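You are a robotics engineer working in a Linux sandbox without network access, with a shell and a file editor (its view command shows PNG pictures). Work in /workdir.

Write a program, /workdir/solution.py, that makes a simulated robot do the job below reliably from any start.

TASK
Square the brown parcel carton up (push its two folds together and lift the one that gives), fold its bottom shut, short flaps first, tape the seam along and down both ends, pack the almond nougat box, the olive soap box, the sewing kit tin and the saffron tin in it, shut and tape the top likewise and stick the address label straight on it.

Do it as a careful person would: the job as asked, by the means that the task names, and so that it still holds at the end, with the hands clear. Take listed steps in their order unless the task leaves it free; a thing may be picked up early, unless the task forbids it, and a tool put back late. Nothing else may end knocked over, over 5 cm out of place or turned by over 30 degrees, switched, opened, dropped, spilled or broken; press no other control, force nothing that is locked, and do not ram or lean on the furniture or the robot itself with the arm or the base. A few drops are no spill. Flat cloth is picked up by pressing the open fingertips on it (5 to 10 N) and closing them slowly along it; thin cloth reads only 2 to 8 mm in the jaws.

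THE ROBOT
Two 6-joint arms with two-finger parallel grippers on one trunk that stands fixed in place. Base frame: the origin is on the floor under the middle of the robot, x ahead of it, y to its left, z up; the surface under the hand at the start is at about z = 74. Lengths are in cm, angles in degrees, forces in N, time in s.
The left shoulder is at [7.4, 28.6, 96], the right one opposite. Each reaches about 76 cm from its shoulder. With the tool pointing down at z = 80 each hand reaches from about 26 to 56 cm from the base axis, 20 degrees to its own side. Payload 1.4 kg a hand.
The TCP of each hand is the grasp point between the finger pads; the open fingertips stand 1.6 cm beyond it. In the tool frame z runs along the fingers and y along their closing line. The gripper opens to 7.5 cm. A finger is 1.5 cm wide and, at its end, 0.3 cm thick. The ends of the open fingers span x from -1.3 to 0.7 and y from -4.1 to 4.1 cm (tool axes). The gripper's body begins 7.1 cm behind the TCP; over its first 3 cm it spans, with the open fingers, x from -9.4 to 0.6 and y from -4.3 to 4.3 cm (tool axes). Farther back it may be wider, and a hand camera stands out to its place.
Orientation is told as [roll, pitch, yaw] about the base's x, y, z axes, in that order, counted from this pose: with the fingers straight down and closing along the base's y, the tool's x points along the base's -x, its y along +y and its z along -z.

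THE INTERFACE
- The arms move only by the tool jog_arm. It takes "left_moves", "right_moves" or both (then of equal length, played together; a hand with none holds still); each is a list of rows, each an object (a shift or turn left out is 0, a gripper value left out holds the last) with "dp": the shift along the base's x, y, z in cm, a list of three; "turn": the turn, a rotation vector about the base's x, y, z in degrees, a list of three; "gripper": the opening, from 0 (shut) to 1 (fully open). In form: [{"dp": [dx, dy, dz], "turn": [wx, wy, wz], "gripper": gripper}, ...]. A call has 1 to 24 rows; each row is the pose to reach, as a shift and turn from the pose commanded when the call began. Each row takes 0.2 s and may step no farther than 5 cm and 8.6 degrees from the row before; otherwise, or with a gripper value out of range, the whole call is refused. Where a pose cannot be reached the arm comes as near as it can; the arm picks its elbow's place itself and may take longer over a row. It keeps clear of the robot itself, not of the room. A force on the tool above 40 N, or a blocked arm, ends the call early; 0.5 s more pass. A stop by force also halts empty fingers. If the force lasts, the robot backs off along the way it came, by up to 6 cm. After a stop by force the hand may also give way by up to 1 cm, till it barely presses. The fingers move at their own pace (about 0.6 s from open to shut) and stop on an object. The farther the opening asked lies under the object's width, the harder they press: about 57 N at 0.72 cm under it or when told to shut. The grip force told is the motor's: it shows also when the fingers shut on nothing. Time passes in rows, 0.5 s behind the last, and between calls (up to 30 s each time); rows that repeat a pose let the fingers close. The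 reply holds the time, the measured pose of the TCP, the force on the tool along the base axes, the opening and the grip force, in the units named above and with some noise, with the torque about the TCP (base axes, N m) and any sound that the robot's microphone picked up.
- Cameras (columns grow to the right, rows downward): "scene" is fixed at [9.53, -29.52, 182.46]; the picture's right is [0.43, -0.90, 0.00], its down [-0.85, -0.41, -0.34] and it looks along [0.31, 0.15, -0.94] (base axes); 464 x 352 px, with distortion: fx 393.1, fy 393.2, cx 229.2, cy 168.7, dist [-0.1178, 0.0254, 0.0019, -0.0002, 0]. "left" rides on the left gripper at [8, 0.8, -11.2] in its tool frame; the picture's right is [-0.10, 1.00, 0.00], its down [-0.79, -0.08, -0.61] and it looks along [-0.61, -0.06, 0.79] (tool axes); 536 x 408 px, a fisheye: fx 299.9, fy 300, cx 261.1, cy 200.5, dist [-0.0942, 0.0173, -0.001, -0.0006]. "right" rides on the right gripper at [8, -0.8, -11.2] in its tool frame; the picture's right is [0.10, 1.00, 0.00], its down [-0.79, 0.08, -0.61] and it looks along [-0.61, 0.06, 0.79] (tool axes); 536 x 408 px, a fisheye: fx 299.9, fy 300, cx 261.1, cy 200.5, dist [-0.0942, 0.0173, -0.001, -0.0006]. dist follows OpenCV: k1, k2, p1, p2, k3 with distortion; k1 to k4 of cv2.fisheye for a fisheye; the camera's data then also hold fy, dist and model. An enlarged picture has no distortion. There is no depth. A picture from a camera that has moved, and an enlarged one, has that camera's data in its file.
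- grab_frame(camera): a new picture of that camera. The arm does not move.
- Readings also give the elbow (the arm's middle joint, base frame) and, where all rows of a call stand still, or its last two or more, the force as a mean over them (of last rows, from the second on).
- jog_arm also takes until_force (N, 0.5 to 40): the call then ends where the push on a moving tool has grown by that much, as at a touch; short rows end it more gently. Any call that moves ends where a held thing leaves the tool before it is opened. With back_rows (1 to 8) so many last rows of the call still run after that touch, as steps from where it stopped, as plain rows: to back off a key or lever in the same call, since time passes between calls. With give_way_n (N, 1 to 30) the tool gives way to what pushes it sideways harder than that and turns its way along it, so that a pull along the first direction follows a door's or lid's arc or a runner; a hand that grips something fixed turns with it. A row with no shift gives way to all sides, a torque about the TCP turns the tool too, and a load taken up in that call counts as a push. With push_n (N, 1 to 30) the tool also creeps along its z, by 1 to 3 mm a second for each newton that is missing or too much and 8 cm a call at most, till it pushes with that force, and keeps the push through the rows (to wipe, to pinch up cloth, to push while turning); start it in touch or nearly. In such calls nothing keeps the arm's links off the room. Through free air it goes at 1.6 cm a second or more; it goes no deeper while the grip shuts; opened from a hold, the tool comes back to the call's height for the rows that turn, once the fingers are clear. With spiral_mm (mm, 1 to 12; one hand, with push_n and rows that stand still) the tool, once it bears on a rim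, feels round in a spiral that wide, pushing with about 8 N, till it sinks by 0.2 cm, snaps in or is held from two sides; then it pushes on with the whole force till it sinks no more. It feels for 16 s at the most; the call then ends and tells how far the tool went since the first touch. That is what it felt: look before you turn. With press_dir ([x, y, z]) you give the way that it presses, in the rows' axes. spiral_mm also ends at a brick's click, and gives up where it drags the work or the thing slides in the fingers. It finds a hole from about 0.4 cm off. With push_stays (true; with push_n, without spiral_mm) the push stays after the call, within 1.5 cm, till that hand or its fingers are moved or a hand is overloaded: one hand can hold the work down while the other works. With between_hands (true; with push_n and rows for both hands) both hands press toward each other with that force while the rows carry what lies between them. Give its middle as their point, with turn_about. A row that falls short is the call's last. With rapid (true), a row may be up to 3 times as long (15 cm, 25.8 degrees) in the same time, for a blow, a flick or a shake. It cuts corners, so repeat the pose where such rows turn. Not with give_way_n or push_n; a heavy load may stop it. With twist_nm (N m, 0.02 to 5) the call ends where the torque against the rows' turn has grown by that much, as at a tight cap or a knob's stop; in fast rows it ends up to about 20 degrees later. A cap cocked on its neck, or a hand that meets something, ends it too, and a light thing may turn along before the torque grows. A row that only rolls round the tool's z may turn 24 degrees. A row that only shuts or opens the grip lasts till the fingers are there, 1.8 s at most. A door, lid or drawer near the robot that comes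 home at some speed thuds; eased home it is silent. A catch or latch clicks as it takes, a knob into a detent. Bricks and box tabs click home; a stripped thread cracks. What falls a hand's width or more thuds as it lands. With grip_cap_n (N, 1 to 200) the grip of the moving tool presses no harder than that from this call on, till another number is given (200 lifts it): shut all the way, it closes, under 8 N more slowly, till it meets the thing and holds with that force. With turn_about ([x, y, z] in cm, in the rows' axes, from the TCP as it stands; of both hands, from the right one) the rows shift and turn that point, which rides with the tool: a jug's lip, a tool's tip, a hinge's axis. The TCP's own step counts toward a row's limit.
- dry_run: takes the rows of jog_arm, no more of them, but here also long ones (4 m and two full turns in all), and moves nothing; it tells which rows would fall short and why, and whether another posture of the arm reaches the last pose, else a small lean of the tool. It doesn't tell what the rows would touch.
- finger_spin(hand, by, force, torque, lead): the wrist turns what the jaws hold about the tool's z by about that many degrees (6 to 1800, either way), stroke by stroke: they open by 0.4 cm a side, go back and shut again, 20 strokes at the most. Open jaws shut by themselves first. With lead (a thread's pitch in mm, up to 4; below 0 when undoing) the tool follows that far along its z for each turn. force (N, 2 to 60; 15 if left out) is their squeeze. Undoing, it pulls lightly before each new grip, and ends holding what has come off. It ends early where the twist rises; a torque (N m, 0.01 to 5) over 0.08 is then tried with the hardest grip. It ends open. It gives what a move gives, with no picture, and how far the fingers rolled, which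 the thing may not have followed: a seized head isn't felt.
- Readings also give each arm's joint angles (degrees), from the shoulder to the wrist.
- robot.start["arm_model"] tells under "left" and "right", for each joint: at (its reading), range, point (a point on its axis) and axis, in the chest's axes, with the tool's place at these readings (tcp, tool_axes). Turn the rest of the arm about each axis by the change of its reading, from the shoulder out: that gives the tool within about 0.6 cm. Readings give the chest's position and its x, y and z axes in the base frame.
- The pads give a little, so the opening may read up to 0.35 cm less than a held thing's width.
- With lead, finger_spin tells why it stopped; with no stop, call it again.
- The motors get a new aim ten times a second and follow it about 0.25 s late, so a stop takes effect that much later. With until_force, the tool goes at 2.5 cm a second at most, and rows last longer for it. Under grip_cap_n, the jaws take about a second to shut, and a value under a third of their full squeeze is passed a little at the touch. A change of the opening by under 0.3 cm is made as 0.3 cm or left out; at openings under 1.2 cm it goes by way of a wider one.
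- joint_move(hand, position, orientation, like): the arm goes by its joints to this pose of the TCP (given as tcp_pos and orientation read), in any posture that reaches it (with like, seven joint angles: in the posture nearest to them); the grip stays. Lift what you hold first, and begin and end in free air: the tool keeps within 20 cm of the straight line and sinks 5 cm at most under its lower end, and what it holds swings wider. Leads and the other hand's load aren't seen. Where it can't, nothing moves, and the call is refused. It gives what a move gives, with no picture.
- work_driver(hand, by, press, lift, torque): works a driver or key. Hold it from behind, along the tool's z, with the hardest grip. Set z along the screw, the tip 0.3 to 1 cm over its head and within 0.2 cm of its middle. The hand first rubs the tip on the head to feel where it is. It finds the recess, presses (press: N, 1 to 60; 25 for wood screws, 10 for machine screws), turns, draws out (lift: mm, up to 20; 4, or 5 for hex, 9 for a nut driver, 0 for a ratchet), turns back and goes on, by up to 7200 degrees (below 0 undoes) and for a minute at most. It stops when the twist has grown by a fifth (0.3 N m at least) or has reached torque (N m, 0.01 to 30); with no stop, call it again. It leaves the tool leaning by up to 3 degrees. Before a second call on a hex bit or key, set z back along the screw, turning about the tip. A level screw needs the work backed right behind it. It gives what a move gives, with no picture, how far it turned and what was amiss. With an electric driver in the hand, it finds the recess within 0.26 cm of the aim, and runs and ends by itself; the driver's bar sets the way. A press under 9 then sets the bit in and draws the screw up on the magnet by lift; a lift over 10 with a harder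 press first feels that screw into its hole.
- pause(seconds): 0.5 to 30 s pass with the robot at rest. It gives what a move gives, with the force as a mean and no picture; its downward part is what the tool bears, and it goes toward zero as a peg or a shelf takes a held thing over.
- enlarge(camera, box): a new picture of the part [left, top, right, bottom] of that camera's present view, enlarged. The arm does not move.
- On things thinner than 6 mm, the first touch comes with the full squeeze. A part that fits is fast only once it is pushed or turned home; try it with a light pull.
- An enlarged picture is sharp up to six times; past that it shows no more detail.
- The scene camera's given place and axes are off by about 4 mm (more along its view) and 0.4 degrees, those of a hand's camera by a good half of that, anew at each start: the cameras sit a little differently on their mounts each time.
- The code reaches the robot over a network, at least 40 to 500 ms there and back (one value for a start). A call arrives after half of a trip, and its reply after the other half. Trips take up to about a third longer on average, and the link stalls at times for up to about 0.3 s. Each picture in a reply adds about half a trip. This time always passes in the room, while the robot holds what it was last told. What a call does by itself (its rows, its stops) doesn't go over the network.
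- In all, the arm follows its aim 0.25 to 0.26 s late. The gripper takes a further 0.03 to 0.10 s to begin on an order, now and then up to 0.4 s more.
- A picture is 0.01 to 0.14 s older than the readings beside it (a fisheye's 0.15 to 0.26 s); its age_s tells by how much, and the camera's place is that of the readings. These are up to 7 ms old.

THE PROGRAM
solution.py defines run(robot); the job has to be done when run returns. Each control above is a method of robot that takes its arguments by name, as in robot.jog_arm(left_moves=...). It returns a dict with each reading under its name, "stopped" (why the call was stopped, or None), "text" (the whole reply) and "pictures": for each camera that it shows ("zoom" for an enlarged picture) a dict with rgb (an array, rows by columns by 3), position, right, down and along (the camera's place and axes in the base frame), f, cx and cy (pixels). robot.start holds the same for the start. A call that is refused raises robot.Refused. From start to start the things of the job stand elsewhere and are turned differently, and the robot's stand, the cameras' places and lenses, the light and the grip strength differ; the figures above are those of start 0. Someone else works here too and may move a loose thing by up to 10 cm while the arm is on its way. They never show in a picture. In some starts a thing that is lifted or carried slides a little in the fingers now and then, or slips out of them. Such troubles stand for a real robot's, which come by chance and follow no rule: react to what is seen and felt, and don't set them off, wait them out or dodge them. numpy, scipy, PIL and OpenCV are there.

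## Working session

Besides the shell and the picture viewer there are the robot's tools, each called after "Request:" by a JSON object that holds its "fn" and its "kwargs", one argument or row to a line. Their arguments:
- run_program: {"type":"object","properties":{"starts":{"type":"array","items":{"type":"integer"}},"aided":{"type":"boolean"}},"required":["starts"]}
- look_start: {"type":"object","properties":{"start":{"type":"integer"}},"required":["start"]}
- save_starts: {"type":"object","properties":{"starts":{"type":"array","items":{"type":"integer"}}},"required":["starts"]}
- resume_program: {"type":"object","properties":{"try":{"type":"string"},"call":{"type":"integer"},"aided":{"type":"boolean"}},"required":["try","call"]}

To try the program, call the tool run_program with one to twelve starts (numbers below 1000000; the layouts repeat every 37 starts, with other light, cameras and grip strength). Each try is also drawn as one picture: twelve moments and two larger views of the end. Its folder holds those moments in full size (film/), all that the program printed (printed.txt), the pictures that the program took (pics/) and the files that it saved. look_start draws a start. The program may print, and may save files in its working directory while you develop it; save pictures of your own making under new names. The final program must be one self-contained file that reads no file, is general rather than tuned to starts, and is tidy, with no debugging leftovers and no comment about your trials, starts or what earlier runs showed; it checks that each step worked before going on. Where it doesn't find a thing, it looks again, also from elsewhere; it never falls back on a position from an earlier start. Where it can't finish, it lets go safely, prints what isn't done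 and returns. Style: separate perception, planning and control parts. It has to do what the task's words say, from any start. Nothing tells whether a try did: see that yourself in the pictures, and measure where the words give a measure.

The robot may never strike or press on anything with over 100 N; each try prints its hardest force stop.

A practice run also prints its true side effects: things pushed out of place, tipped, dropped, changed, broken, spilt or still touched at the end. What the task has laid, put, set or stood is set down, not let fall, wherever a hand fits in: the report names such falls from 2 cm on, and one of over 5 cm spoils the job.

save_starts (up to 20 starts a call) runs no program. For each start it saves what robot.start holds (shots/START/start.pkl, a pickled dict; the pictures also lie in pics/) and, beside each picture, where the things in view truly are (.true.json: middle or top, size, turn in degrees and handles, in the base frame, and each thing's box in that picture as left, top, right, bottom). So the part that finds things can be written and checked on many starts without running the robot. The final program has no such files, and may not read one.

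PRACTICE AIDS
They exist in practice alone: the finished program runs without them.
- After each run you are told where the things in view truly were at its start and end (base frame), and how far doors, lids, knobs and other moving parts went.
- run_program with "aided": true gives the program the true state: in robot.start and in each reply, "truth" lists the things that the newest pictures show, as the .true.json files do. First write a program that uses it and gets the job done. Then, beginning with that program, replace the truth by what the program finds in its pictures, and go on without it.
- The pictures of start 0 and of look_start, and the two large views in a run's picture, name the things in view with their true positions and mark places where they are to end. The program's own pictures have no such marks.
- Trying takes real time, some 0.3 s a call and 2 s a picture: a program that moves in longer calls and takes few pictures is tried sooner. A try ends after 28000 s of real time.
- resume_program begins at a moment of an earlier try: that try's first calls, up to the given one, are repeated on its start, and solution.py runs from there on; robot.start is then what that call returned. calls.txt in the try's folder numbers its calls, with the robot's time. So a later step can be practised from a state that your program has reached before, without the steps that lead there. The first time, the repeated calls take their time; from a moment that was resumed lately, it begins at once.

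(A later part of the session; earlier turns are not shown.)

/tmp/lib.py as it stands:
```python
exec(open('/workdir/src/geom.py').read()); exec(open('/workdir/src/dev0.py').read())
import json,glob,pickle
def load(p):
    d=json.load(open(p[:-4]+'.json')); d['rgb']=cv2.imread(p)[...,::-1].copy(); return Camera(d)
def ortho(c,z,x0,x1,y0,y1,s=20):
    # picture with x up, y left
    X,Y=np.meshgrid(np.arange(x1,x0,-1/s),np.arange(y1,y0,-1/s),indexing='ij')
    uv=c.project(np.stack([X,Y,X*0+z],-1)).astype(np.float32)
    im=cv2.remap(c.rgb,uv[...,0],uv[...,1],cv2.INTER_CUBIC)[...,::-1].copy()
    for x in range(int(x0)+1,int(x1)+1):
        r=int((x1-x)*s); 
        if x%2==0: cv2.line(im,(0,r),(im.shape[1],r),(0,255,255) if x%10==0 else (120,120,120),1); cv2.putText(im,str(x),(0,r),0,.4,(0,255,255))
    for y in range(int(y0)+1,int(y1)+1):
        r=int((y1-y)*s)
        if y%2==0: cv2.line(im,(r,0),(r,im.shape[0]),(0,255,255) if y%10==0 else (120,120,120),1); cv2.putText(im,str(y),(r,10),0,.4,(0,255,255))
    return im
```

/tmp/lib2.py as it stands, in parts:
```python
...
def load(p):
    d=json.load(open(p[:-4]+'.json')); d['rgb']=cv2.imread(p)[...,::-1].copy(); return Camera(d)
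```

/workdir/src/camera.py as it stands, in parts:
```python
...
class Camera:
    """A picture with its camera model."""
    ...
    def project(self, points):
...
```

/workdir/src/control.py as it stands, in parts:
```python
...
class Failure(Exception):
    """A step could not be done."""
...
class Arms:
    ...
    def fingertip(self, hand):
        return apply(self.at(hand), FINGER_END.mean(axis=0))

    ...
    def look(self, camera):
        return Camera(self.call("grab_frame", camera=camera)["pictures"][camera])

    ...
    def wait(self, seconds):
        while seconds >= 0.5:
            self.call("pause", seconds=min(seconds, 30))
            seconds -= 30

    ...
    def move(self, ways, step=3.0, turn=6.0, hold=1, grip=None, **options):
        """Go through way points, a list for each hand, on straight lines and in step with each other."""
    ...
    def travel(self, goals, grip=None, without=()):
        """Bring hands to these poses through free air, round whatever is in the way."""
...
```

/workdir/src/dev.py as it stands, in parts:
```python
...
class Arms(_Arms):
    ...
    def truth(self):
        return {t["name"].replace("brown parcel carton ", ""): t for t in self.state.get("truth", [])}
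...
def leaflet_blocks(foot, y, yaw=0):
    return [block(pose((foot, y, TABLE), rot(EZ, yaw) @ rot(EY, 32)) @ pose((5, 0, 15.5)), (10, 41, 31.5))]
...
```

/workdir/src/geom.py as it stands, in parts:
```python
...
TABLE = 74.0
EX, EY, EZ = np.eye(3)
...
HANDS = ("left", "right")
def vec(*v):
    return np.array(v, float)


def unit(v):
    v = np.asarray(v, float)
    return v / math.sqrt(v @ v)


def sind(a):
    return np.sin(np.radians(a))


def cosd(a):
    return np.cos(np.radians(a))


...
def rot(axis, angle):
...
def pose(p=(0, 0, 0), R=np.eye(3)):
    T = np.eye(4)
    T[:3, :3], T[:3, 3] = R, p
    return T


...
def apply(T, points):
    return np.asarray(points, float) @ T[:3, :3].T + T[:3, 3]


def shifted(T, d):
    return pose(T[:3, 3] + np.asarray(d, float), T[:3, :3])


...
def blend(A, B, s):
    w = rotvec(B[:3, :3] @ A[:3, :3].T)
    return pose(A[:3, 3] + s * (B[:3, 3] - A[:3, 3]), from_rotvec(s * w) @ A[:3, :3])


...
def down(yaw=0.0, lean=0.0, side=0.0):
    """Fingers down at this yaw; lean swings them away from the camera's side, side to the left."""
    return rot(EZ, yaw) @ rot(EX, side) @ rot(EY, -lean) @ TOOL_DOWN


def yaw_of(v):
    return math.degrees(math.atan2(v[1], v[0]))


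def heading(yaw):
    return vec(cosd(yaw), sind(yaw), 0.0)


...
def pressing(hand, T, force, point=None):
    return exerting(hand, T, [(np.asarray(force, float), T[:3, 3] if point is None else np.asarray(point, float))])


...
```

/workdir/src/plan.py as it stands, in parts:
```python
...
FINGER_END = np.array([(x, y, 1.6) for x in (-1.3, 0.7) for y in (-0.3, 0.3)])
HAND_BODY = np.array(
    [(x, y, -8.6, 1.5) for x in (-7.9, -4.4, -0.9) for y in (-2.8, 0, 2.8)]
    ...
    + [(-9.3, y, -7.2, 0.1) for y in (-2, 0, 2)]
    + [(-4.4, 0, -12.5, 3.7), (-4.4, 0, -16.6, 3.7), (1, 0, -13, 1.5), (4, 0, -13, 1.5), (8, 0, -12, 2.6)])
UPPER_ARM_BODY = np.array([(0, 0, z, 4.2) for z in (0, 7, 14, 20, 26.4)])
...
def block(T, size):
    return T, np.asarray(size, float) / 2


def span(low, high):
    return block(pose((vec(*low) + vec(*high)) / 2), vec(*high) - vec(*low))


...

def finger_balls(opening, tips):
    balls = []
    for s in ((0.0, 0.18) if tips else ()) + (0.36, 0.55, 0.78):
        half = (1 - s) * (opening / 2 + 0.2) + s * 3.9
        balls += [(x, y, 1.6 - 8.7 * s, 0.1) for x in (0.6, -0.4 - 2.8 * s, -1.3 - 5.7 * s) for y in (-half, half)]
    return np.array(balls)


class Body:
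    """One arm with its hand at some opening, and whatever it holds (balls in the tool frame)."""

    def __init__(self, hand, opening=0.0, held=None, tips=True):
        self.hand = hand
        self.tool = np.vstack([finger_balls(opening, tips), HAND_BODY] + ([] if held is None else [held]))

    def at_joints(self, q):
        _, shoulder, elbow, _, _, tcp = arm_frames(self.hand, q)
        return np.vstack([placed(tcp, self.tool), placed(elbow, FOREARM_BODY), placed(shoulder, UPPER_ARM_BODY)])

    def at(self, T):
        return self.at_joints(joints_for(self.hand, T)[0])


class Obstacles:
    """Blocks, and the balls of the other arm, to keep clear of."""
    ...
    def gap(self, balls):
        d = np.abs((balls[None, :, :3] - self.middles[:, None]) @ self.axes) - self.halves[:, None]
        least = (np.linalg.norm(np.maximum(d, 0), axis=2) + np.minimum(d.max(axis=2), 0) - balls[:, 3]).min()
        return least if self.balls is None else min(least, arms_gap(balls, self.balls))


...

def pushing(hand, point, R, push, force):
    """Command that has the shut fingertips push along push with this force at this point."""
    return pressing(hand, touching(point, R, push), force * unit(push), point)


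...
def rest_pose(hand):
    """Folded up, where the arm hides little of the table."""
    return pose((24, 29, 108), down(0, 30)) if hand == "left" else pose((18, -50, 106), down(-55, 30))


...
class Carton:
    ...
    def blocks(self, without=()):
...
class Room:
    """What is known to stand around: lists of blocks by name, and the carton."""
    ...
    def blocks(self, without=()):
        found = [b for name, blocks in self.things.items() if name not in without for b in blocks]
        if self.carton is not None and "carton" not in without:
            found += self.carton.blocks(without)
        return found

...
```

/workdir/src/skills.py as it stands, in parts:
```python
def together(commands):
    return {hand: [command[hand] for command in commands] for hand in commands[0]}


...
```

View /workdir/start0/pics/000_scene.png

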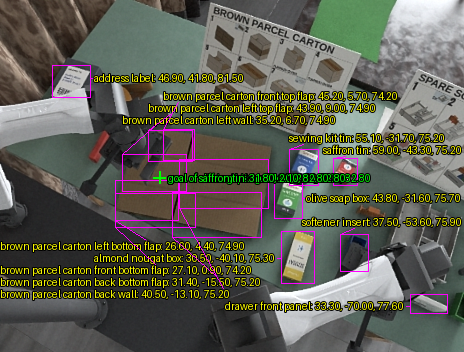

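```bash
cd /workdir && cat /tmp/lay.py; python3 /tmp/lay.py; cat /tmp/o.py; cat res.py mont.py; ls runs | tail -5; tail -25 runs/042_start7/solution.py
```

```text
import json,glob,numpy as np
for s in range(37):
    T={}
    for f in glob.glob(f'/workdir/shots/{s}/pics/*.true.json'):
        for t in json.load(open(f))['things']: T[t['name']]=t
    if 'brown parcel carton' in T:
        c=T['brown parcel carton']; yaw=c['yaw']+90; P=np.array(c['centre'][:2])
    else:
        c=T['brown parcel carton inside']; yaw=c['yaw']+90; P=np.array(c['top'][:2])+4.5*np.array([np.cos(np.radians(yaw)),np.sin(np.radians(yaw))])
    L=P+12*np.array([-np.sin(np.radians(yaw)),np.cos(np.radians(yaw))])
    g=T.get('red tape gun',{}).get('centre',[np.nan]*2); l=T.get('address label',{}).get('centre',[np.nan]*2)
    G=[T[k]['centre'][:2] for k in ('almond nougat box','olive soap box','sewing kit tin','saffron tin') if k in T]
    print(s,f'L {L[0]:.0f},{L[1]:.0f} y{yaw:.0f} gun {g[0]:.0f},{g[1]:.0f} lab {l[0]:.0f},{l[1]:.0f} |',' '.join(f'{x:.0f},{y:.0f}' for x,y in G))
0 L 33,15 y15 gun nan,nan lab 47,42 | 30,-40 44,-32 55,-32 59,-43
1 L 38,11 y3 gun 47,22 lab 58,37 | 44,-51 39,-35 59,-41 58,-27
2 L 41,26 y0 gun 44,36 lab 46,52 | 35,-33 27,-21 47,-31 58,-33
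3 L 41,21 y24 gun nan,nan lab 58,49 | 51,-40 47,-28 59,-26 70,-40
4 L 38,5 y-16 gun 40,15 lab 50,32 | 47,-53 35,-49 25,-43 54,-36
5 L 47,19 y-5 gun 51,30 lab 51,46 | 46,-35 33,-28 64,-33 64,-13
6 L 48,11 y11 gun 48,22 lab 37,37 | 35,-40 58,-48 51,-37 30,-30
7 L 46,16 y0 gun 49,26 lab 50,42 | 60,-44 39,-31 51,-30 36,-47
8 L 48,9 y-8 gun 55,18 lab 56,33 | 46,-52 50,-40 69,-39 66,-28
9 L 43,10 y4 gun 48,20 lab 47,39 | 34,-50 53,-49 41,-36 62,-42
10 L 50,22 y0 gun 42,32 lab 42,49 | 34,-35 30,-22 45,-25 56,-37
11 L 45,6 y-6 gun 47,16 lab 47,32 | 38,-53 36,-40 60,-44 57,-53
12 L 43,11 y7 gun 45,21 lab 39,36 | 33,-49 35,-37 63,-33 46,-44
13 L 39,22 y5 gun 41,31 lab 42,48 | 30,-38 37,-25 54,-27 42,-37
14 L 39,27 y-4 gun nan,nan lab 44,52 | 31,-30 28,-19 44,-23 55,-34
15 L 32,12 y23 gun 43,22 lab 56,37 | 32,-47 36,-34 54,-36 47,-48
16 L 47,17 y-19 gun 46,31 lab 46,49 | 38,-38 29,-24 58,-12 57,-32
17 L 45,7 y11 gun 60,19 lab 62,38 | 46,-45 61,-38 69,-50 70,-26
18 L 36,22 y0 gun 39,32 lab 40,48 | 30,-35 35,-27 54,-27 44,-38
19 L 38,21 y-2 gun 40,31 lab 51,47 | 27,-38 32,-24 56,-34 44,-34
20 L 38,22 y1 gun nan,nan lab 54,47 | 34,-38 33,-24 48,-28 54,-39
21 L 35,17 y5 gun 52,26 lab 42,43 | 48,-33 34,-30 70,-31 62,-45
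22 L 36,12 y8 gun 36,22 lab 33,36 | 22,-51 35,-35 56,-34 42,-46
23 L 51,19 y0 gun 52,27 lab 40,43 | 51,-31 38,-41 35,-22 63,-40
24 L 32,21 y2 gun 46,31 lab 50,46 | 36,-38 26,-26 50,-22 50,-38
25 L 32,12 y4 gun 43,26 lab 40,42 | 54,-30 36,-37 56,-43 27,-35
26 L 52,11 y-18 gun 41,22 lab 39,38 | 34,-48 34,-36 56,-38 46,-42
27 L 41,12 y0 gun 44,22 lab 46,38 | 57,-49 29,-37 57,-34 43,-42
28 L 45,15 y3 gun nan,nan lab 57,42 | 49,-41 38,-30 56,-32 65,-41
29 L 36,7 y13 gun 46,16 lab 37,32 | 31,-47 50,-51 55,-38 45,-39
30 L 51,16 y0 gun 54,26 lab 56,42 | 42,-43 44,-31 69,-36 60,-40
31 L 57,4 y-14 gun 52,16 lab 41,34 | 38,-52 42,-41 53,-41 64,-48
32 L 42,17 y-3 gun 45,26 lab 48,41 | 36,-39 32,-30 48,-36 58,-48
33 L 36,22 y0 gun 39,32 lab 40,48 | 30,-35 44,-38 41,-26 54,-36
34 L 34,19 y-1 gun 38,27 lab 35,42 | 33,-43 34,-35 50,-30 54,-43
35 L 54,23 y-19 gun nan,nan lab 53,54 | 50,-33 43,-21 64,-19 62,-28
36 L 29,4 y27 gun 46,16 lab 37,33 | 28,-41 40,-52 58,-36 57,-58
exec(open('/tmp/lib.py').read())
import sys
ims=[]
for s in map(int,sys.argv[1:]):
    c=load(f'/workdir/shots/{s}/pics/000_scene.png')
    X,Y=np.meshgrid(np.arange(100,5,-.3),np.arange(70,-75,-.3),indexing='ij')
    uv=c.project(np.stack([X,Y,X*0+74],-1)).astype(np.float32)
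    im=cv2.remap(c.rgb[...,::-1].copy(),uv[...,0],uv[...,1],cv2.INTER_CUBIC)
    for x in range(20,100,10): cv2.putText(im,str(x),(0,int((100-x)/.3)+4),0,.35,(0,255,255)); im[int((100-x)/.3),::6]=(0,255,255)
    for y in range(-60,70,20): cv2.putText(im,str(y),(int((70-y)/.3)-8,10),0,.35,(0,255,255)); im[::6,int((70-y)/.3)]=(0,255,255)
    cv2.putText(im,str(s),(440,300),0,.7,(0,0,255),2); ims.append(im)
while len(ims)%3: ims.append(ims[0]*0)
cv2.imwrite('/workdir/v/m.png',np.vstack([np.hstack(ims[i:i+3]) for i in range(0,len(ims),3)]))
import sys,glob,pickle
# res.py run call -> prints code that restores the commanded poses
run=sorted(glob.glob(f'/workdir/runs/{sys.argv[1]}*'))[-1]; n=int(sys.argv[2])
L=[e for e in pickle.load(open(run+'/log.pkl','rb')) if e[0]<=n]
print(f"N0={n}\nAIM0=",{h:T.round(6).tolist() for h,T in L[-1][1].items()} if L else None)
import sys,glob,cv2,numpy as np
# mont.py run pattern cols scale [first last]
run=sorted(glob.glob(f'/workdir/runs/*{sys.argv[1]}*'))[-1] if sys.argv[1]!='-' else sorted(glob.glob('/workdir/runs/*'))[-1]
fs=sorted(f for p in sys.argv[2].split(',') for f in glob.glob(f'{run}/{p}'))
cols=int(sys.argv[3]); sc=float(sys.argv[4])
if len(sys.argv)>5: fs=eval('fs['+sys.argv[5]+']') if ':' in sys.argv[5] else [fs[int(i)] for i in sys.argv[5].split(',')]
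W,H=int(464*sc),int(352*sc)
ims=[]
for f in fs:
    im=cv2.resize(cv2.imread(f),(W,H),interpolation=cv2.INTER_CUBIC if sc>1 else cv2.INTER_AREA)
    cv2.putText(im,f.split('/')[-1][:-4],(3,14),0,0.5,(0,255,255),1); ims.append(im)
while len(ims)%cols: ims.append(np.zeros((H,W,3),np.uint8))
cv2.imwrite('/workdir/v/m.png',np.vstack([np.hstack(ims[i:i+cols]) for i in range(0,len(ims),cols)]))
print(run,len(fs))
089_start7
090_start7
091_start7
092_start7
093_start7
        return P('left',L-.4*e,down(yaw,8,-lean),f*e-2*EZ),P('right',L+41.5*e,down(yaw,8,0),-f*e)
    play(a,[flat(0,0,0,0),flat(0,8,0,0),flat(0,8,H,0)]+[flat(s,8,H,22*s*s) for s in (.25,.5,.75,1)],step=1.5)
    g0=gap(a); f0=8
    for f in (11,14,17,20,23,26,29,32,35):
        play(a,[flat(1,f,H,22)],step=1.5,hold=1); g=gap(a); print(f,round(g-g0,2),end='; ')
        if g<g0-.6: break
        g0=g
    rep(a,'pushed')
    play(a,[sq(X,YL,YE,t,f) for t,f in ((27,min(f,20)),(33,10),(40,6),(50,4))]+[sq(X,YL,YE,t,3 if t<90 else 1.5,np.interp(t,(80,100),(0,3))) for t in range(55,101,5)],step=2); rep(a,'100')

def start_truth(a):
    T=a.truth()
    c=T['inside']; yaw=c['yaw']+90
    L=np.r_[c['top'][:2],74]+4.5*heading(yaw)+12*heading(yaw+90)
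    return L,yaw,T['red tape gun']['centre'][1]
def run(robot):
    a=begin(robot)
    X=42; YL=11.5; YE=2
    play(a,[sq(X,YL,YE,t,f) for t,f in ((27,20),(33,10),(40,6),(50,4))]+[sq(X,YL,YE,t,3 if t<90 else 1.5,np.interp(t,(80,100),(0,3))) for t in range(55,101,5)],step=2); rep(a,'100')
    A=a.aim['left']
    a.move(left=[shifted(A,(0,4,2)),shifted(A,(-2,9,10)),pose((34,YE+22,96),down(0,0,-20))],hold=0); rep(a,'left off')
    a.move(right=[sq(X,YE,YE,t,0,3)[1] for t in range(105,166,5)],step=2,hold=2); rep(a,'165')
    a.move(right=[sq(X,YE,YE,t,0,0)[1] for t in range(160,79,-10)],step=2,hold=1); rep(a,'80')
    a.move(right=shifted(a.aim['right'],(0,-8,6)),hold=1); rep(a,'off')
    a.call('pause',seconds=10); rep(a,'10 s')
```

```bash
cd /workdir && python3 /tmp/o.py 2 9 16 22 31 35; python3 - <<'E'
import json
d=json.load(open('/workdir/shots/16/pics/000_scene.true.json'))
for t in d['things']: print(str({k:v for k,v in t.items() if k!='box'})[:330])
E
```

```text
{'name': 'almond nougat box', 'centre': [37.7, -38.0, 75.3], 'size': [5.0, 12.5, 2.6], 'yaw': -85.0, 'tilt': 0, 'foot_top_z': [74.0, 76.6]}
{'name': 'brown parcel carton inside', 'top': [38.5, 6.8, 82.8], 'size': [22.8, 15.8], 'yaw': -109.0}
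{'name': 'olive soap box', 'centre': [28.8, -24.1, 75.7], 'size': [5.4, 8.5, 3.4], 'yaw': -113.0, 'tilt': 0, 'foot_top_z': [74.0, 77.4]}
{'name': 'sewing kit tin', 'centre': [58.4, -11.9, 75.2], 'size': [5.6, 9.2, 2.4], 'yaw': -151.0, 'tilt': 0, 'foot_top_z': [74.0, 76.4]}
{'name': 'saffron tin', 'centre': [57.2, -32.3, 75.2], 'size': [4.6, 6.6, 2.4], 'yaw': -121.0, 'tilt': 0, 'foot_top_z': [74.0, 76.4]}
{'name': 'address label', 'centre': [46.3, 48.6, 81.5], 'size': [7.6, 11.4, 0.0], 'yaw': -115.0, 'tilt': 0, 'foot_top_z': [81.4, 81.6]}
{'name': 'brown parcel carton back wall', 'centre': [37.1, -10.8, 75.2], 'moves': 'turns', 'axis': [-0.95, 0.33, 0.0], 'pivot': [33.2, -22.1, 75.0], 'now': 178.0, 'shut_open': [90.0, 0.0]}
{'name': 'brown parcel carton back top flap', 'centre': [46.0, -13.8, 75.2], 'handles': [[49.3, -15.0, 75.2]], 'moves': 'turns', 'axis': [0.33, 0.95, 0.0], 'pivot': [41.9, -12.4, 75.2], 'now': 0.0, 'shut_open': [90.0, 0.0]}
{'name': 'brown parcel carton back bottom flap', 'centre': [28.3, -7.7, 75.2], 'handles': [[23.7, -10.2, 75.2]], 'moves': 'turns', 'axis': [-0.33, -0.95, 0.0], 'pivot': [32.4, -9.1, 75.2], 'now': 0.0, 'shut_open': [90.0, 0.0]}
{'name': 'brown parcel carton left bottom flap', 'centre': [35.3, 11.6, 74.9], 'handles': [[31.2, 10.1, 75.0]], 'moves': 'turns', 'axis': [-0.33, -0.94, 0.03], 'pivot': [39.4, 10.1, 74.9], 'now': 0.0, 'shut_open': [90.0, 0.0]}
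{'name': 'brown parcel carton front bottom flap', 'centre': [33.8, 8.4, 74.2], 'handles': [[31.8, 13.2, 74.2]], 'moves': 'turns', 'axis': [0.33, 0.95, 0.0], 'pivot': [37.9, 7.0, 74.2], 'now': 0.0, 'shut_open': [90.0, 0.0]}
{'name': 'brown parcel carton left wall', 'centre': [43.8, 8.6, 74.9], 'moves': 'turns', 'axis': [-0.95, 0.33, 0.0], 'pivot': [41.1, 0.6, 75.0], 'now': 2.0, 'shut_open': [90.0, 0.0]}
{'name': 'brown parcel carton front top flap', 'centre': [51.6, 2.2, 74.2], 'handles': [[54.8, 1.1, 74.2]], 'moves': 'turns', 'axis': [-0.33, -0.95, 0.0], 'pivot': [47.5, 3.6, 74.2], 'now': 0.0, 'shut_open': [90.0, 0.0]}
{'name': 'brown parcel carton left top flap', 'centre': [52.3, 5.7, 74.9], 'handles': [[55.6, 4.5, 74.9]], 'moves': 'turns', 'axis': [0.33, 0.94, -0.03], 'pivot': [48.3, 7.1, 74.9], 'now': 0.0, 'shut_open': [90.0, 0.0]}
{'name': 'red tape gun', 'centre': [45.6, 31.1, 76.9], 'size': [30.7, 12.5, 5.8], 'yaw': -2.0, 'tilt': 0, 'foot_top_z': [74.0, 79.8], 'handles': [[36.2, 29.7, 76.9]]}
{'name': 'softener insert', 'centre': [37.5, -48.6, 75.9], 'size': [4.3, 9.0, 3.8], 'yaw': -87.0, 'tilt': 0, 'foot_top_z': [74.0, 77.8]}
```

View /workdir/v/m.png

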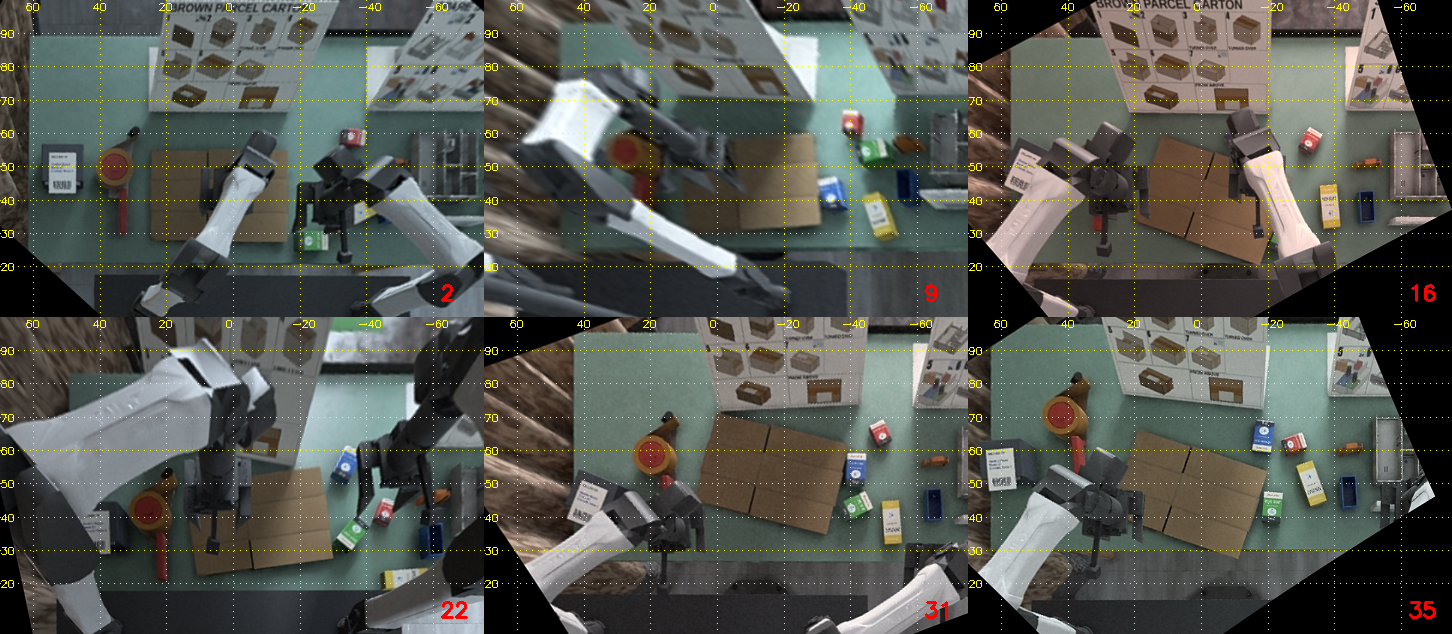

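```bash
cd /workdir
cat > src/see.py <<'E'


class Plan:
    """A picture redrawn as a map of the level plane at height z; rows run along x, columns along y."""

    def __init__(self, camera, z, low=(10, -70), high=(90, 70), cell=0.3):
        self.low, self.cell = vec(*low), cell
        self.x, self.y = np.meshgrid(*(np.arange(a, b, cell) for a, b in zip(low, high)), indexing="ij")
        uv = camera.project(np.stack([self.x, self.y, np.full_like(self.x, z)], -1)).astype(np.float32)
        self.rgb = cv2.remap(camera.rgb, uv[..., 0], uv[..., 1], cv2.INTER_LINEAR).astype(np.float32)
        self.seen = ((uv > 0) & (uv < vec(*camera.rgb.shape[1::-1]) - 1)).all(axis=-1)


def tint(rgb):
    """Log ratios of red and of blue to green: the same in light and shade."""
    logs = np.log(np.asarray(rgb, np.float32) + 6)
    return logs[..., ::2] - logs[..., 1:2]


def table_tint(plan):
    """The commonest greenish tint of a map of the table."""
    tints = tint(cv2.blur(plan.rgb, (3, 3)))[plan.seen & (plan.rgb[..., 1] > 35) & (plan.x > 25)]
    tints = tints[tints.sum(axis=1) < -0.16]
    counts, *edges = np.histogram2d(*tints.T, bins=60, range=[(-0.9, 0.3), (-0.8, 0.4)])
    peak = np.unravel_index(np.argmax(ndimage.gaussian_filter(counts, 1.5)), counts.shape)
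    return vec(edges[0][peak[0]], edges[1][peak[1]]) + 0.01


def step_in(profile, width):
    """The index at which a profile rises most."""
    kernel = np.r_[np.ones(width), -np.ones(width)]
    return int(np.argmax(np.convolve(profile, kernel, "valid"))) + width


def find_bounds(camera):
    """The table's near edge (x), its left edge (y), and the foot (x) and left end (y) of the leaflet that stands on it."""
    plan = Plan(camera, TABLE)
    bare = (np.linalg.norm(tint(cv2.blur(plan.rgb, (3, 3))) - table_tint(plan), axis=-1) < 0.11) & plan.seen
    x, y = plan.x[:, 0], plan.y[0]
    near = x[step_in(bare[x < 42][:, y < 42].mean(axis=1), 8)]
    left = y[::-1][step_in(bare[x > near + 2][:, y > 36].mean(axis=0)[::-1], 8)]
    beyond = x > near + 30
    foot = x[::-1][step_in(bare[beyond][:, (y > left - 75) & (y < left - 45)].mean(axis=1)[::-1], 6)]
    end = y[step_in(bare[(x > foot + 0.5) & (x < foot + 3)].mean(axis=0) * (y > left - 55), 10)]
    return near, left, foot, end
E
cat > /tmp/pl.py <<'E'
import pickle,json,glob,sys
for f in ('geom','camera','see','plan'): exec(open(f'/workdir/src/{f}.py').read())
np.set_printoptions(suppress=True, linewidth=200, precision=2)
def start(s):
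    st=pickle.load(open(f'/workdir/shots/{s}/start.pkl','rb')); T={}
    for f in glob.glob(f'/workdir/shots/{s}/pics/*.true.json'):
        for t in json.load(open(f))['things']: T[t['name']]=t
    return st,T
E
python3 - <<'E'
exec(open('/tmp/pl.py').read())
for s in range(37):
    st,T=start(s); c=Camera(st['pictures']['scene'])
    lf=[(k[:14],t.get('centre'),t.get('yaw')) for k,t in T.items() if 'leaf' in k or 'instr' in k or 'sheet' in k]
    print(s,np.round(find_bounds(c),1),np.round(table_tint(Plan(c,74)),2),lf[:1])
E
```

```text
0 [20.2 52.7 62.5  8.9] [-0.17 -0.09] []
1 [25.9 47.  69.4 19.1] [-0.13 -0.11] []
2 [20.8 61.1 66.4 25.7] [-0.25 -0.03] []
3 [31.  59.3 70.9 17. ] [-0.21 -0.03] []
4 [16.9 42.2 57.4 20. ] [-0.17  0.01] []
5 [25.9 59.  70.6 27.2] [-0.21 -0.03] []
6 [25.9 48.2 72.7  2.6] [-0.15 -0.07] []
7 [26.5 53.6 72.1 18.2] [-0.19 -0.05] []
8 [30.7 43.1 76.   7.1] [-0.19 -0.05] []
9 [24.7 46.1 70.  11.6] [-0.23 -0.03] []
10 [20.5 58.1 88.  20.6] [-0.21 -0.05] [('carton leaflet', [73.1, -3.3, 87.3], -91.0)]
11 [20.5 43.4 64.3  4.4] [-0.21 -0.05] []
12 [21.4 48.8 63.1 18.5] [-0.17 -0.05] []
13 [19.3 56.6 57.7 27.2] [-0.17 -0.03] []
14 [20.8 63.5 58.6 22.7] [-0.23 -0.03] []
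15 [19.3 47.9 60.4 -7. ] [-0.11 -0.11] []
16 [21.1 57.2 65.8 22.1] [-0.05 -0.11] []
17 [35.8 47.  80.2 11. ] [-0.21 -0.03] []
18 [16.  58.4 61.3 23. ] [-0.19 -0.05] []
19 [16.  58.4 57.7 17. ] [-0.11 -0.11] []
20 [19.6 57.5 59.8 18.8] [-0.25 -0.03] []
21 [25.9 53.3 72.1 26. ] [-0.15 -0.11] []
22 [18.1 49.1 57.1 11.3] [-0.21 -0.05] []
23 [26.5 52.4 72.7 16.1] [-0.21 -0.01] []
24 [17.2 59.9 61.3 31.4] [-0.17 -0.07] []
25 [20.8 53.3 65.2 14.6] [-0.17 -0.07] []
26 [21.7 48.8 66.7 11. ] [-0.17 -0.03] []
27 [21.4 47.6 66.7 11.9] [-0.15 -0.13] []
28 [30.4 52.4 67.3 26.3] [-0.19 -0.09] []
29 [20.2 43.1 63.1  9.8] [-0.19 -0.05] []
30 [31.3 52.7 76.9 17.3] [-0.23 -0.03] []
31 [26.5 43.1 72.7  0.2] [-0.13 -0.07] []
32 [20.8 53.  60.1 25.4] [-0.17 -0.07] []
33 [22.3 59.6 63.4 24.5] [-0.23 -0.01] []
34 [18.1 53.  58.9 21.8] [-0.21 -0.05] [('carton leaflet', [68.3, 0.0, 87.3], -92.0)]
35 [30.1 63.2 74.5 45.2] [-0.21 -0.09] []
36 [22.  42.8 66.1  5.9] [-0.23 -0.05] []
```

```bash
cd /workdir && grep -n "^def P\b\|^def P(\|^def tip\|^def play\|^def rep" -A6 src/dev0.py src/e_sq.py | head -60; grep -n "jump\|popped\|; " runs/042_start7/printed.txt | head; cat runs/042_start7/printed.txt | cut -c1-250; cat runs/041*/printed.txt | cut -c1-250 | head -20
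```

```text
src/dev0.py:158:def tip(p, R):
src/dev0.py-159-    """TCP pose that puts the fingertip at p."""
src/dev0.py-160-    return pose(np.array(p, float) - R @ vec(-0.3, 0, 1.6), R)
src/dev0.py-161-
src/dev0.py-162-
src/dev0.py:163:def P(h, p, R, F=(0, 0, 0)):
src/dev0.py-164-    return pressing(h, tip(p, R), np.array(F, float), p)
src/dev0.py-165-
src/dev0.py-166-
src/dev0.py:167:def play(a, W, **o):
src/dev0.py-168-    return a.move(left=[w[0] for w in W], right=[w[1] for w in W], **{'hold': 1, **o})
src/dev0.py-169-
src/dev0.py-170-
src/dev0.py:171:def rep(a, tag='', cam='scene'):
src/dev0.py-172-    a.show(tag)
src/dev0.py-173-    a.look(cam)
src/dev0.py-174-    angles(a)
src/dev0.py-175-
src/dev0.py-176-
src/dev0.py-177-def side_axes(h, phi, beta=32, cam=-1):
[10] 100 | l [42.   4.6 75.9] e[ 0.4  1.5 -1.1] r[4. 0. 2.] F[ 1.  3. -1.] o0.0 | r [ 41.4 -20.4  92. ] e[-0.1 -1.7  1.8] r[-4.  0.  1.] F[-2. -4.  4.] o0.0
[11]  {'left wall': 88.5, 'right wall': 88.5, 'back wall': 91.5, 'left b': -0.1, 'left t': -0.0, 'right b': -0.0, 'right t': -0.1, 'back b': -0.1, 'back t': -0.0} [37.9, -8.2, 83.0] -90.0
[12] left off | l [33.8 23.9 95.6] e[-0.2 -0.1 -0.4] r[-0.  1.  0.] F[4. 0. 0.] o0.0 | r [ 41.4 -20.3  92. ] e[-0.1 -1.7  1.7] r[-4.  0.  1.] F[-2. -2.  4.] o0.0
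[13]  {'right wall': 87.4, 'back wall': 92.6, 'right b': -0.0, 'right t': -0.1, 'back b': -0.0, 'back t': 0.0, 'front b': 0.1, 'left b': -0.1, 'left wall': 87.4} [37.5, -8.0, 82.8] -89.0
[14] 165 | l [33.8 23.9 95.6] e[-0.2 -0.1 -0.4] r[-0.  1.  0.] F[-0. -0. -1.] o0.0 | r [41.8 -8.3 82.3] e[ 0.6 -1.9  4.2] r[-6. -3.  1.] F[ 1.  1. 16.] o0.0
[15]  {'right wall': 135.0, 'right b': -0.0, 'right t': -0.1, 'front b': 0.1, 'back wall': 45.0, 'back b': -0.0, 'left b': -0.1, 'left wall': 135.0, 'back t': 0.0} [37.8, -3.5, 82.8] -89.0
[16] 80 | l [33.8 23.9 95.6] e[-0.2 -0.1 -0.4] r[-0.  0.  0.] F[-0. -1. -1.] o0.0 | r [ 41.7 -25.5  91.3] e[-0.   0.  -0.1] r[-0.  0. -0.] F[2. 1. 1.] o0.0
[17]  {'right wall': 79.5, 'right b': -0.0, 'back wall': 100.5, 'left b': -0.1, 'back b': -0.0, 'back t': 0.0, 'left wall': 79.5, 'left t': -0.0} [37.9, -2.9, 82.8] -89.0
[18] off | l [33.8 23.9 95.6] e[-0.2 -0.1 -0.4] r[-0.  0.  0.] F[-1.  1. -1.] o0.0 | r [ 41.7 -33.2  97.2] e[-0.1  0.3 -0.2] r[-0.  0. -0.] F[ 0.  1. -2.] o0.0
[19]  {'left b': -0.1, 'right wall': 79.4, 'left wall': 79.4, 'right b': -0.0, 'right t': -0.1, 'left t': -0.0, 'back wall': 100.6, 'back b': -0.0} [37.9, -2.9, 82.8] -89.0
[20] 10 s | l [33.9 23.9 95.6] e[-0.1 -0.1 -0.4] r[-0.  0.  0.] F[ 1. -1. -1.] o0.0 | r [ 41.7 -33.3  97.2] e[-0.   0.3 -0.1] r[-0.  0. -0.] F[ 0.  1. -0.] o0.0
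[21]  {'left b': -0.1, 'right wall': 79.4, 'left wall': 79.4, 'right b': -0.0, 'right t': -0.1, 'left t': -0.0, 'back wall': 100.6, 'back b': -0.0} [37.9, -2.9, 82.8] -89.0
11 -0.21; 14 -0.2; 17 -0.2; 20 -0.21; 23 -0.18; 26 -0.22; 29 -1.35; [10] pushed | l [42.4 10.5 76.3] e[ 1.6 11.  -7.3] r[27.  0. 12.] F[ 3. 25. -2.] o0.0 | r [ 40.8 -27.5  82.9] e[  1.6 -10.6  -1.1] r[-24.  -4.  -3.] F[  1. -24.   9.] o0.0
[11]  {'left wall': 29.2, 'left b': -0.1, 'back wall': 150.9, 'right b': -0.1, 'left t': -0.1, 'back b': -0.0, 'front b': 1.1, 'back t': -0.1, 'front t': 0.1} [37.8, -0.9, 83.1] -93.0
  stopped: 12 stopped in row 16 (left hand): the force on the tool passed its limit at 40 N (the readings are from after the stop); the commanded pose is now the measured one
[12] 100 | l [42.7  7.9 75.5] e[0. 0. 0.] r[0. 0. 0.] F[ 1. -0. -1.] o0.0 | r [ 41.3 -27.4  90. ] e[0. 0. 0.] r[0. 0. 0.] F[ 1. -2.  1.] o0.0
[13]  {'left wall': 47.8, 'left b': -0.1, 'back wall': 132.2, 'right b': -0.1, 'left t': -0.1, 'back b': -0.0, 'front b': 1.1, 'back t': -0.1, 'front t': 0.1} [38.3, -4.0, 83.6] -93.0
[14] left off | l [33.8 23.  95.8] e[-0.2 -0.4 -0.2] r[-0.  1. -0.] F[-0. -2. -2.] o0.0 | r [ 41.2 -26.9  89.9] e[-0.1  0.4 -0.1] r[1. 0. 0.] F[ 0. -1.  1.] o0.0
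[15]  {'back wall': 164.7, 'back b': 0.1, 'back t': -0.0, 'left b': -0.0, 'left wall': 15.3, 'front b': 0.8, 'front t': 0.4} [38.1, -2.4, 82.9] -92.0
[16] 165 | l [33.8 23.1 95.9] e[-0.2 -0.3 -0.1] r[-0.  1.  0.] F[-1.  0. -0.] o0.0 | r [41.3 -6.5 78.6] e[0.1 0.4 0.4] r[ 1. -1.  0.] F[2. 1. 2.] o0.0
[17]  {'left wall': 2.0, 'front b': 0.4, 'back wall': 178.0, 'front t': 0.4, 'left b': -0.0, 'left t': -0.1, 'back b': 0.1, 'back t': -0.0} [38.0, -0.6, 83.8] -92.0
[18] 80 | l [33.8 23.1 96. ] e[-0.2 -0.3 -0. ] r[-0.  1.  0.] F[ 2. -0. -0.] o0.0 | r [ 41.9 -25.4  91.1] e[ 0.2  0.7 -0.3] r[2. 0. 0.] F[-1.  0. -0.] o0.0
[19]  {'back wall': 167.0, 'back t': -0.0, 'back b': 0.1, 'left b': -0.0, 'left wall': 13.0, 'front t': 0.4, 'front b': 0.4} [38.0, -1.3, 83.0] -92.0
[20] off | l [33.8 23.1 96. ] e[-0.2 -0.3 -0. ] r[-0.  1.  0.] F[ 0. -0. -2.] o0.0 | r [ 41.8 -33.3  96.7] e[ 0.1  0.8 -0.6] r[2. 0. 0.] F[ 1. -0. -2.] o0.0
[21]  {'back wall': 167.0, 'back t': -0.0, 'back b': 0.1, 'left b': -0.0, 'left wall': 13.0, 'front b': 0.4} [38.0, -1.3, 83.0] -92.0
[22] 10 s | l [33.8 23.1 96. ] e[-0.2 -0.3 -0. ] r[-0.  0.  0.] F[ 0.  0. -1.] o0.0 | r [ 41.8 -33.4  96.8] e[ 0.1  0.8 -0.6] r[2. 0. 0.] F[-0.  0.  0.] o0.0
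[23]  {'back wall': 167.0, 'back t': -0.0, 'back b': 0.1, 'left b': -0.0, 'left wall': 13.0, 'front b': 0.4} [38.0, -1.3, 83.0] -92.0
11 -0.18; 14 -0.22; 17 -0.18; 20 -0.19; 23 -1.0; [8] pushed | l [42.8 11.4 76.3] e[ 1.5  8.9 -5. ] r[21. -1.  9.] F[ 0. 20. -1.] o0.0 | r [ 40.6 -27.2  82.3] e[ 0.6 -8.3 -1.1] r[-19.  -1.  -3.] F[  0. -18.   4.] o0.0
[9]  {'left wall': 25.2, 'right wall': 25.2, 'back wall': 154.8, 'left b': -0.1, 'left t': -0.0, 'right b': -0.0, 'back b': -0.1, 'back t': -0.0, 'front b': 0.1} [37.9, 0.1, 83.0] -93.0
  stopped: 10 stopped in row 15 (left hand): the force on the tool passed its limit at 40 N (the readings are from after the stop); the commanded pose is now the measured one
[10] 100 | l [43.5  8.8 76. ] e[0. 0. 0.] r[0. 0. 0.] F[-2.  2.  3.] o0.0 | r [ 41.1 -26.9  91. ] e[0. 0. 0.] r[0. 0. 0.] F[ 1. -0.  1.] o0.0
[11]  {'left wall': 38.5, 'right wall': 38.5, 'back wall': 141.5, 'left b': -0.1, 'left t': -0.0, 'right b': -0.0, 'back b': -0.1, 'back t': -0.0, 'front b': 0.4} [38.7, -2.3, 84.4] -93.0
```

```bash
cd /workdir && python3 - <<'E'
import re
p='src/plan.py'; s=open(p).read()
a=s.index('def finger_balls'); b=s.index('class Body')
s=s[:a]+'''def finger_balls(opening, tips):
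    return np.array([(x, side * (opening / 2 + thick), z, 0.1) for z, back, thick in FINGER[0 if tips else 2:]
                     for x in (0.6, back / 2, back) for side in (-1, 1)])


'''+s[b:]
s=s.replace('''HAND_BODY = np''','''FINGER = ((1.6, -1.3, 0.2), (0.0, -1.8, 0.6), (-1.5, -2.5, 1.2), (-3.5, -4.5, 1.8), (-5.5, -7.3, 2.4))  # z, x, thickness
HAND_BODY = np''',1)
s=s.replace('(1, 0, -13, 1.5), (4, 0, -13, 1.5), (8, 0, -12, 2.6)','(1, 0, -12, 1.7), (4, 0, -12, 1.7), (8, 0, -11.7, 2.6)')
s=s.replace('''def pushing(''','''def tip_at(point, R):
    return pose(np.asarray(point, float) - R @ FINGER_END.mean(axis=0), R)


def pushing(''')
open(p,'w').write(s)
E
cat > src/cheat.py <<'E'


# ---- development only: the survey from the truth ----
def park(a):
    a.travel({h: rest_pose(h) for h in HANDS}, grip=dict.fromkeys(HANDS, 0))
GOODS = {"almond nougat box": (5, 12.5, 2.6), "olive soap box": (5.4, 8.5, 3.4), "sewing kit tin": (5.6, 9.2, 2.4), "saffron tin": (4.6, 6.6, 2.4)}
def survey(a, move=True):
    room = a.room
    T = dict(a.truth())
    room.things['low'] = [span((17, -120, 74), (120, 80, 82))]
    room.things['leaflet'] = leaflet_blocks(57, -5)
    if move: park(a)
    cam = a.look('scene'); T.update(a.truth())
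    pickle.dump((a.state['pictures'], T), open('survey.pkl', 'wb'))
    del room.things['low']
    near, left, foot, end = find_bounds(cam)
    room.near, room.left, room.foot = near, left, foot
    g = T['red tape gun']; l = T['address label']
    room.gun = pose(g['centre'], rot(EZ, g['yaw']))
    room.things.update(wall=[span((-40, left + 0.5, 60), (120, 90, 170))], leaflet=leaflet_blocks(foot, end - 20.5) + leaflet_blocks(foot, end - 62),
                       gun=[block(room.gun @ pose((-9, -1.7, 0)), (13, 3, 3)), block(room.gun @ pose((3.7, .9, 0)), (11, 11, 5.8)), block(room.gun @ pose((12, -3.5, 0)), (7, 6, 5.8))],
                       feeder=[block(pose(l['centre'], rot(EZ, l['yaw'] + 90)) @ pose((1.8, 0, -3.8)), (15, 12, 7.6))], rest=[span((25, -100, 74), (70, -56, 82))])
    room.goods = {k: pose(T[k]['centre'], rot(EZ, T[k]['yaw'])) for k in GOODS if k in T}
    for k, P in room.goods.items(): room.things[k] = [block(P, GOODS[k])]
    c = T['inside']; yaw = c['yaw'] + 90
    flat = pose(np.r_[c['top'][:2], 74] + 4.5 * heading(yaw) - 8.5 * heading(yaw + 90), rot(EZ, yaw))
    print('bounds', np.round((near, left, foot, end), 1), 'flat', flat[:2, 3], yaw, 'gun', room.gun[:2, 3])
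    pickle.dump(room.__dict__, open('room.pkl', 'wb'))
    return flat
def wallrep(a, tag=''):
    a.look('scene'); T = a.truth(); w = T.get('left wall') or T.get('right wall') or {}
    print(f'[{a.n}]', tag, w.get('now'), T.get('inside', {}).get('top'), T.get('inside', {}).get('yaw'))
def true_tube(a):
    a.look('scene'); T = a.truth(); c = T['inside']; yaw = c['yaw'] + 90; w = (T.get('left wall') or T.get('right wall'))['now']
    p = np.r_[c['top'][:2], 0] + 4.5 * heading(yaw) - 8.6 * cosd(w) * heading(yaw + 90)
    return (p[0], p[1], yaw, 0), w
E
cat > src/sq.py <<'E'


FLAT = 41.2


def carton_balls(corners):
    """Balls along the open ends and the middle of a tube with this cross-section, given as frames."""
    points = [apply(blend(A, B, s), (x, 0, 0)) for A, B in zip(corners, corners[1:]) for s in np.linspace(0, 1, 6)
              for x in np.linspace(-13.5, 13.5, 7)]
    return np.column_stack([points, np.zeros(len(points))])


def opened(left, angle):
    """The right fold of a carton that lies with its left fold here and is opened by this angle."""
    return left + vec(0, -24 - 17 * cosd(angle), 17 * sind(angle) + 0.5)


def squeezing(left, right, force, yaw=0.0, lean=0.0, down_force=2.0):
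    """Commands that push the folds at these points together."""
    way = unit(right - left)
    left, right = left - 0.4 * way, right + 0.4 * way
    return {"left": pressing("left", tip_at(left, down(yaw, 8, -lean)), force * way - down_force * EZ, left),
            "right": pressing("right", tip_at(right, down(yaw, 8)), -force * way, right)}


def unfolding(left, angle, force):
    """Commands that follow the carton as it opens; the right hand ends by pressing its corner over."""
    right = opened(left, angle)
    way = unit(right - left)
    behind = left + 0.4 * EY + np.interp(angle, (35, 50), (0, 1.3)) * EZ
    R = down(0, 8 + min(angle, 100) / 10, np.interp(angle, (0, 50, 100, 130, 170), (0, 5, -35, -35, -10)))
    return {"left": pressing("left", tip_at(behind, down(0, 8, -22 - 0.4 * np.clip(angle - 30, 0, 70))),
                             force * way - np.interp(angle, (30, 40), (1.5, 0)) * EZ, behind),
            "right": pressing("right", pose(right - R @ vec(-0.3, 0.6, 0), R),
                              -force * way - np.interp(angle, (80, 100), (0, 3)) * EZ, right)}


def squaring_places(room):
    """Where the left fold lies while the carton is popped open, and while it is pressed over."""
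    obstacles = Obstacles(room.blocks(("table", "carton")))

    def rating(x, y, outline):
        balls = carton_balls([pose((x, y + dy, TABLE + z)) for dy, z in outline])
        return min(obstacles.gap(balls), 2.5) - max(room.near + 6 - x, 0)

    xs, ys = np.arange(34.0, 50), np.arange(-12.0, 26)
    over = [(12, 12), (0, 0), (-24, 0), (-34, 12)]
    end = max(itertools.product(xs, ys), key=lambda p: rating(*p, over) - abs(p[0] - 41) / 8 - abs(p[1] - 10) / 15)
    start = max(ys, key=lambda y: rating(end[0], y, [(9, 5), (4, 0), (0, 0), (-24, 0), (-42, 6)]) - abs(y - 18) / 15)
    return vec(end[0], start, TABLE), vec(*end, TABLE)


def pop(arms, flat, place):
    """Push the folds together, lift the right one and push on till the carton gives. Returns that force."""
    yaw, left = yaw_of(flat[:3, 0]), apply(flat, (0, FLAT / 2, 0))
    across = heading(yaw - 90)
    beside = lambda z: squeezing(left - 1.1 * across + z * EZ, left + (FLAT + 1.1) * across + z * EZ, 0, yaw, 0, 0)
    arms.travel(beside(7), grip=dict.fromkeys(HANDS, 0))
    arms.move(together([beside(-0.5)]), step=1.5)

    def held(share, force, lift, lean):
        turned, at = yaw * (1 - share), left + share * (place - left)
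        return squeezing(at, at + FLAT * unit(FLAT * heading(turned - 90) + lift * EZ), force, turned, lean)

    way = [held(0, 0, 0, 0), held(0, 8, 0, 0), held(0, 8, 7, 0)] + [held(s, 8, 7, 22 * s * s) for s in (.25, .5, .75, 1)]
    arms.move(together(way), step=1.5)
    width = lambda: np.linalg.norm(arms.fingertip("left") - arms.fingertip("right"))
    for force in range(11, 39, 3):
        before = width()
        stop = arms.move(together([held(1, force, 7, 22)]), step=1.5)
        print(force, round(width(), 2), end='; ')
        if stop:
            break
        if width() < before - 0.6:
            return force
    raise Failure("the flat carton does not give")


def square_up(arms, flat, seconds):
    start, end = squaring_places(arms.room); print('places', start, end)
    force = pop(arms, flat, start); wallrep(arms, 'popped')
    forces = [(27, min(force, 20)), (33, 10), (40, 6), (50, 4)] + [(a, 3 if a < 90 else 1.5) for a in range(55, 101, 5)]
    arms.move(together([unfolding(start + np.clip((a - 50) / 45, 0, 1) * (end - start), a, f) for a, f in forces]), step=2)
    wallrep(arms, '100')
    off = shifted(arms.aim["left"], (0, 4, 2))
    arms.move({"left": [off, shifted(off, (-2, 5, 8)), pose((34, end[1] + 24, 97), down(0, 0, -20))]}, hold=0)
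    arms.move({"right": [unfolding(end, angle, 0)["right"] for angle in range(105, 166, 5)]}, step=2)
    wallrep(arms, 'over')
    arms.wait(seconds)
    back = [unfolding(end, angle, 0)["right"] for angle in range(160, 79, -10)]
    arms.move({"right": back + [shifted(back[-1], (0, -8, 6))]}, step=2)
    wallrep(arms, 'rests')
E
cat > mk.sh <<'E'
#!/bin/bash
# experiment build: library + dev + extra files + stdin
cd /workdir; cat src/geom.py src/camera.py src/see.py src/plan.py src/control.py src/dev.py src/cheat.py src/strokes.py src/sq.py src/skills.py "$@" - > solution.py
python3 -m py_compile solution.py
E
./mk.sh <<'E'
def run(robot):
    a=Arms(robot,Room())
    flat=survey(a)
    square_up(a,flat,40)
E
cp src/cheat.py /tmp/
```

```text
(no output)
```

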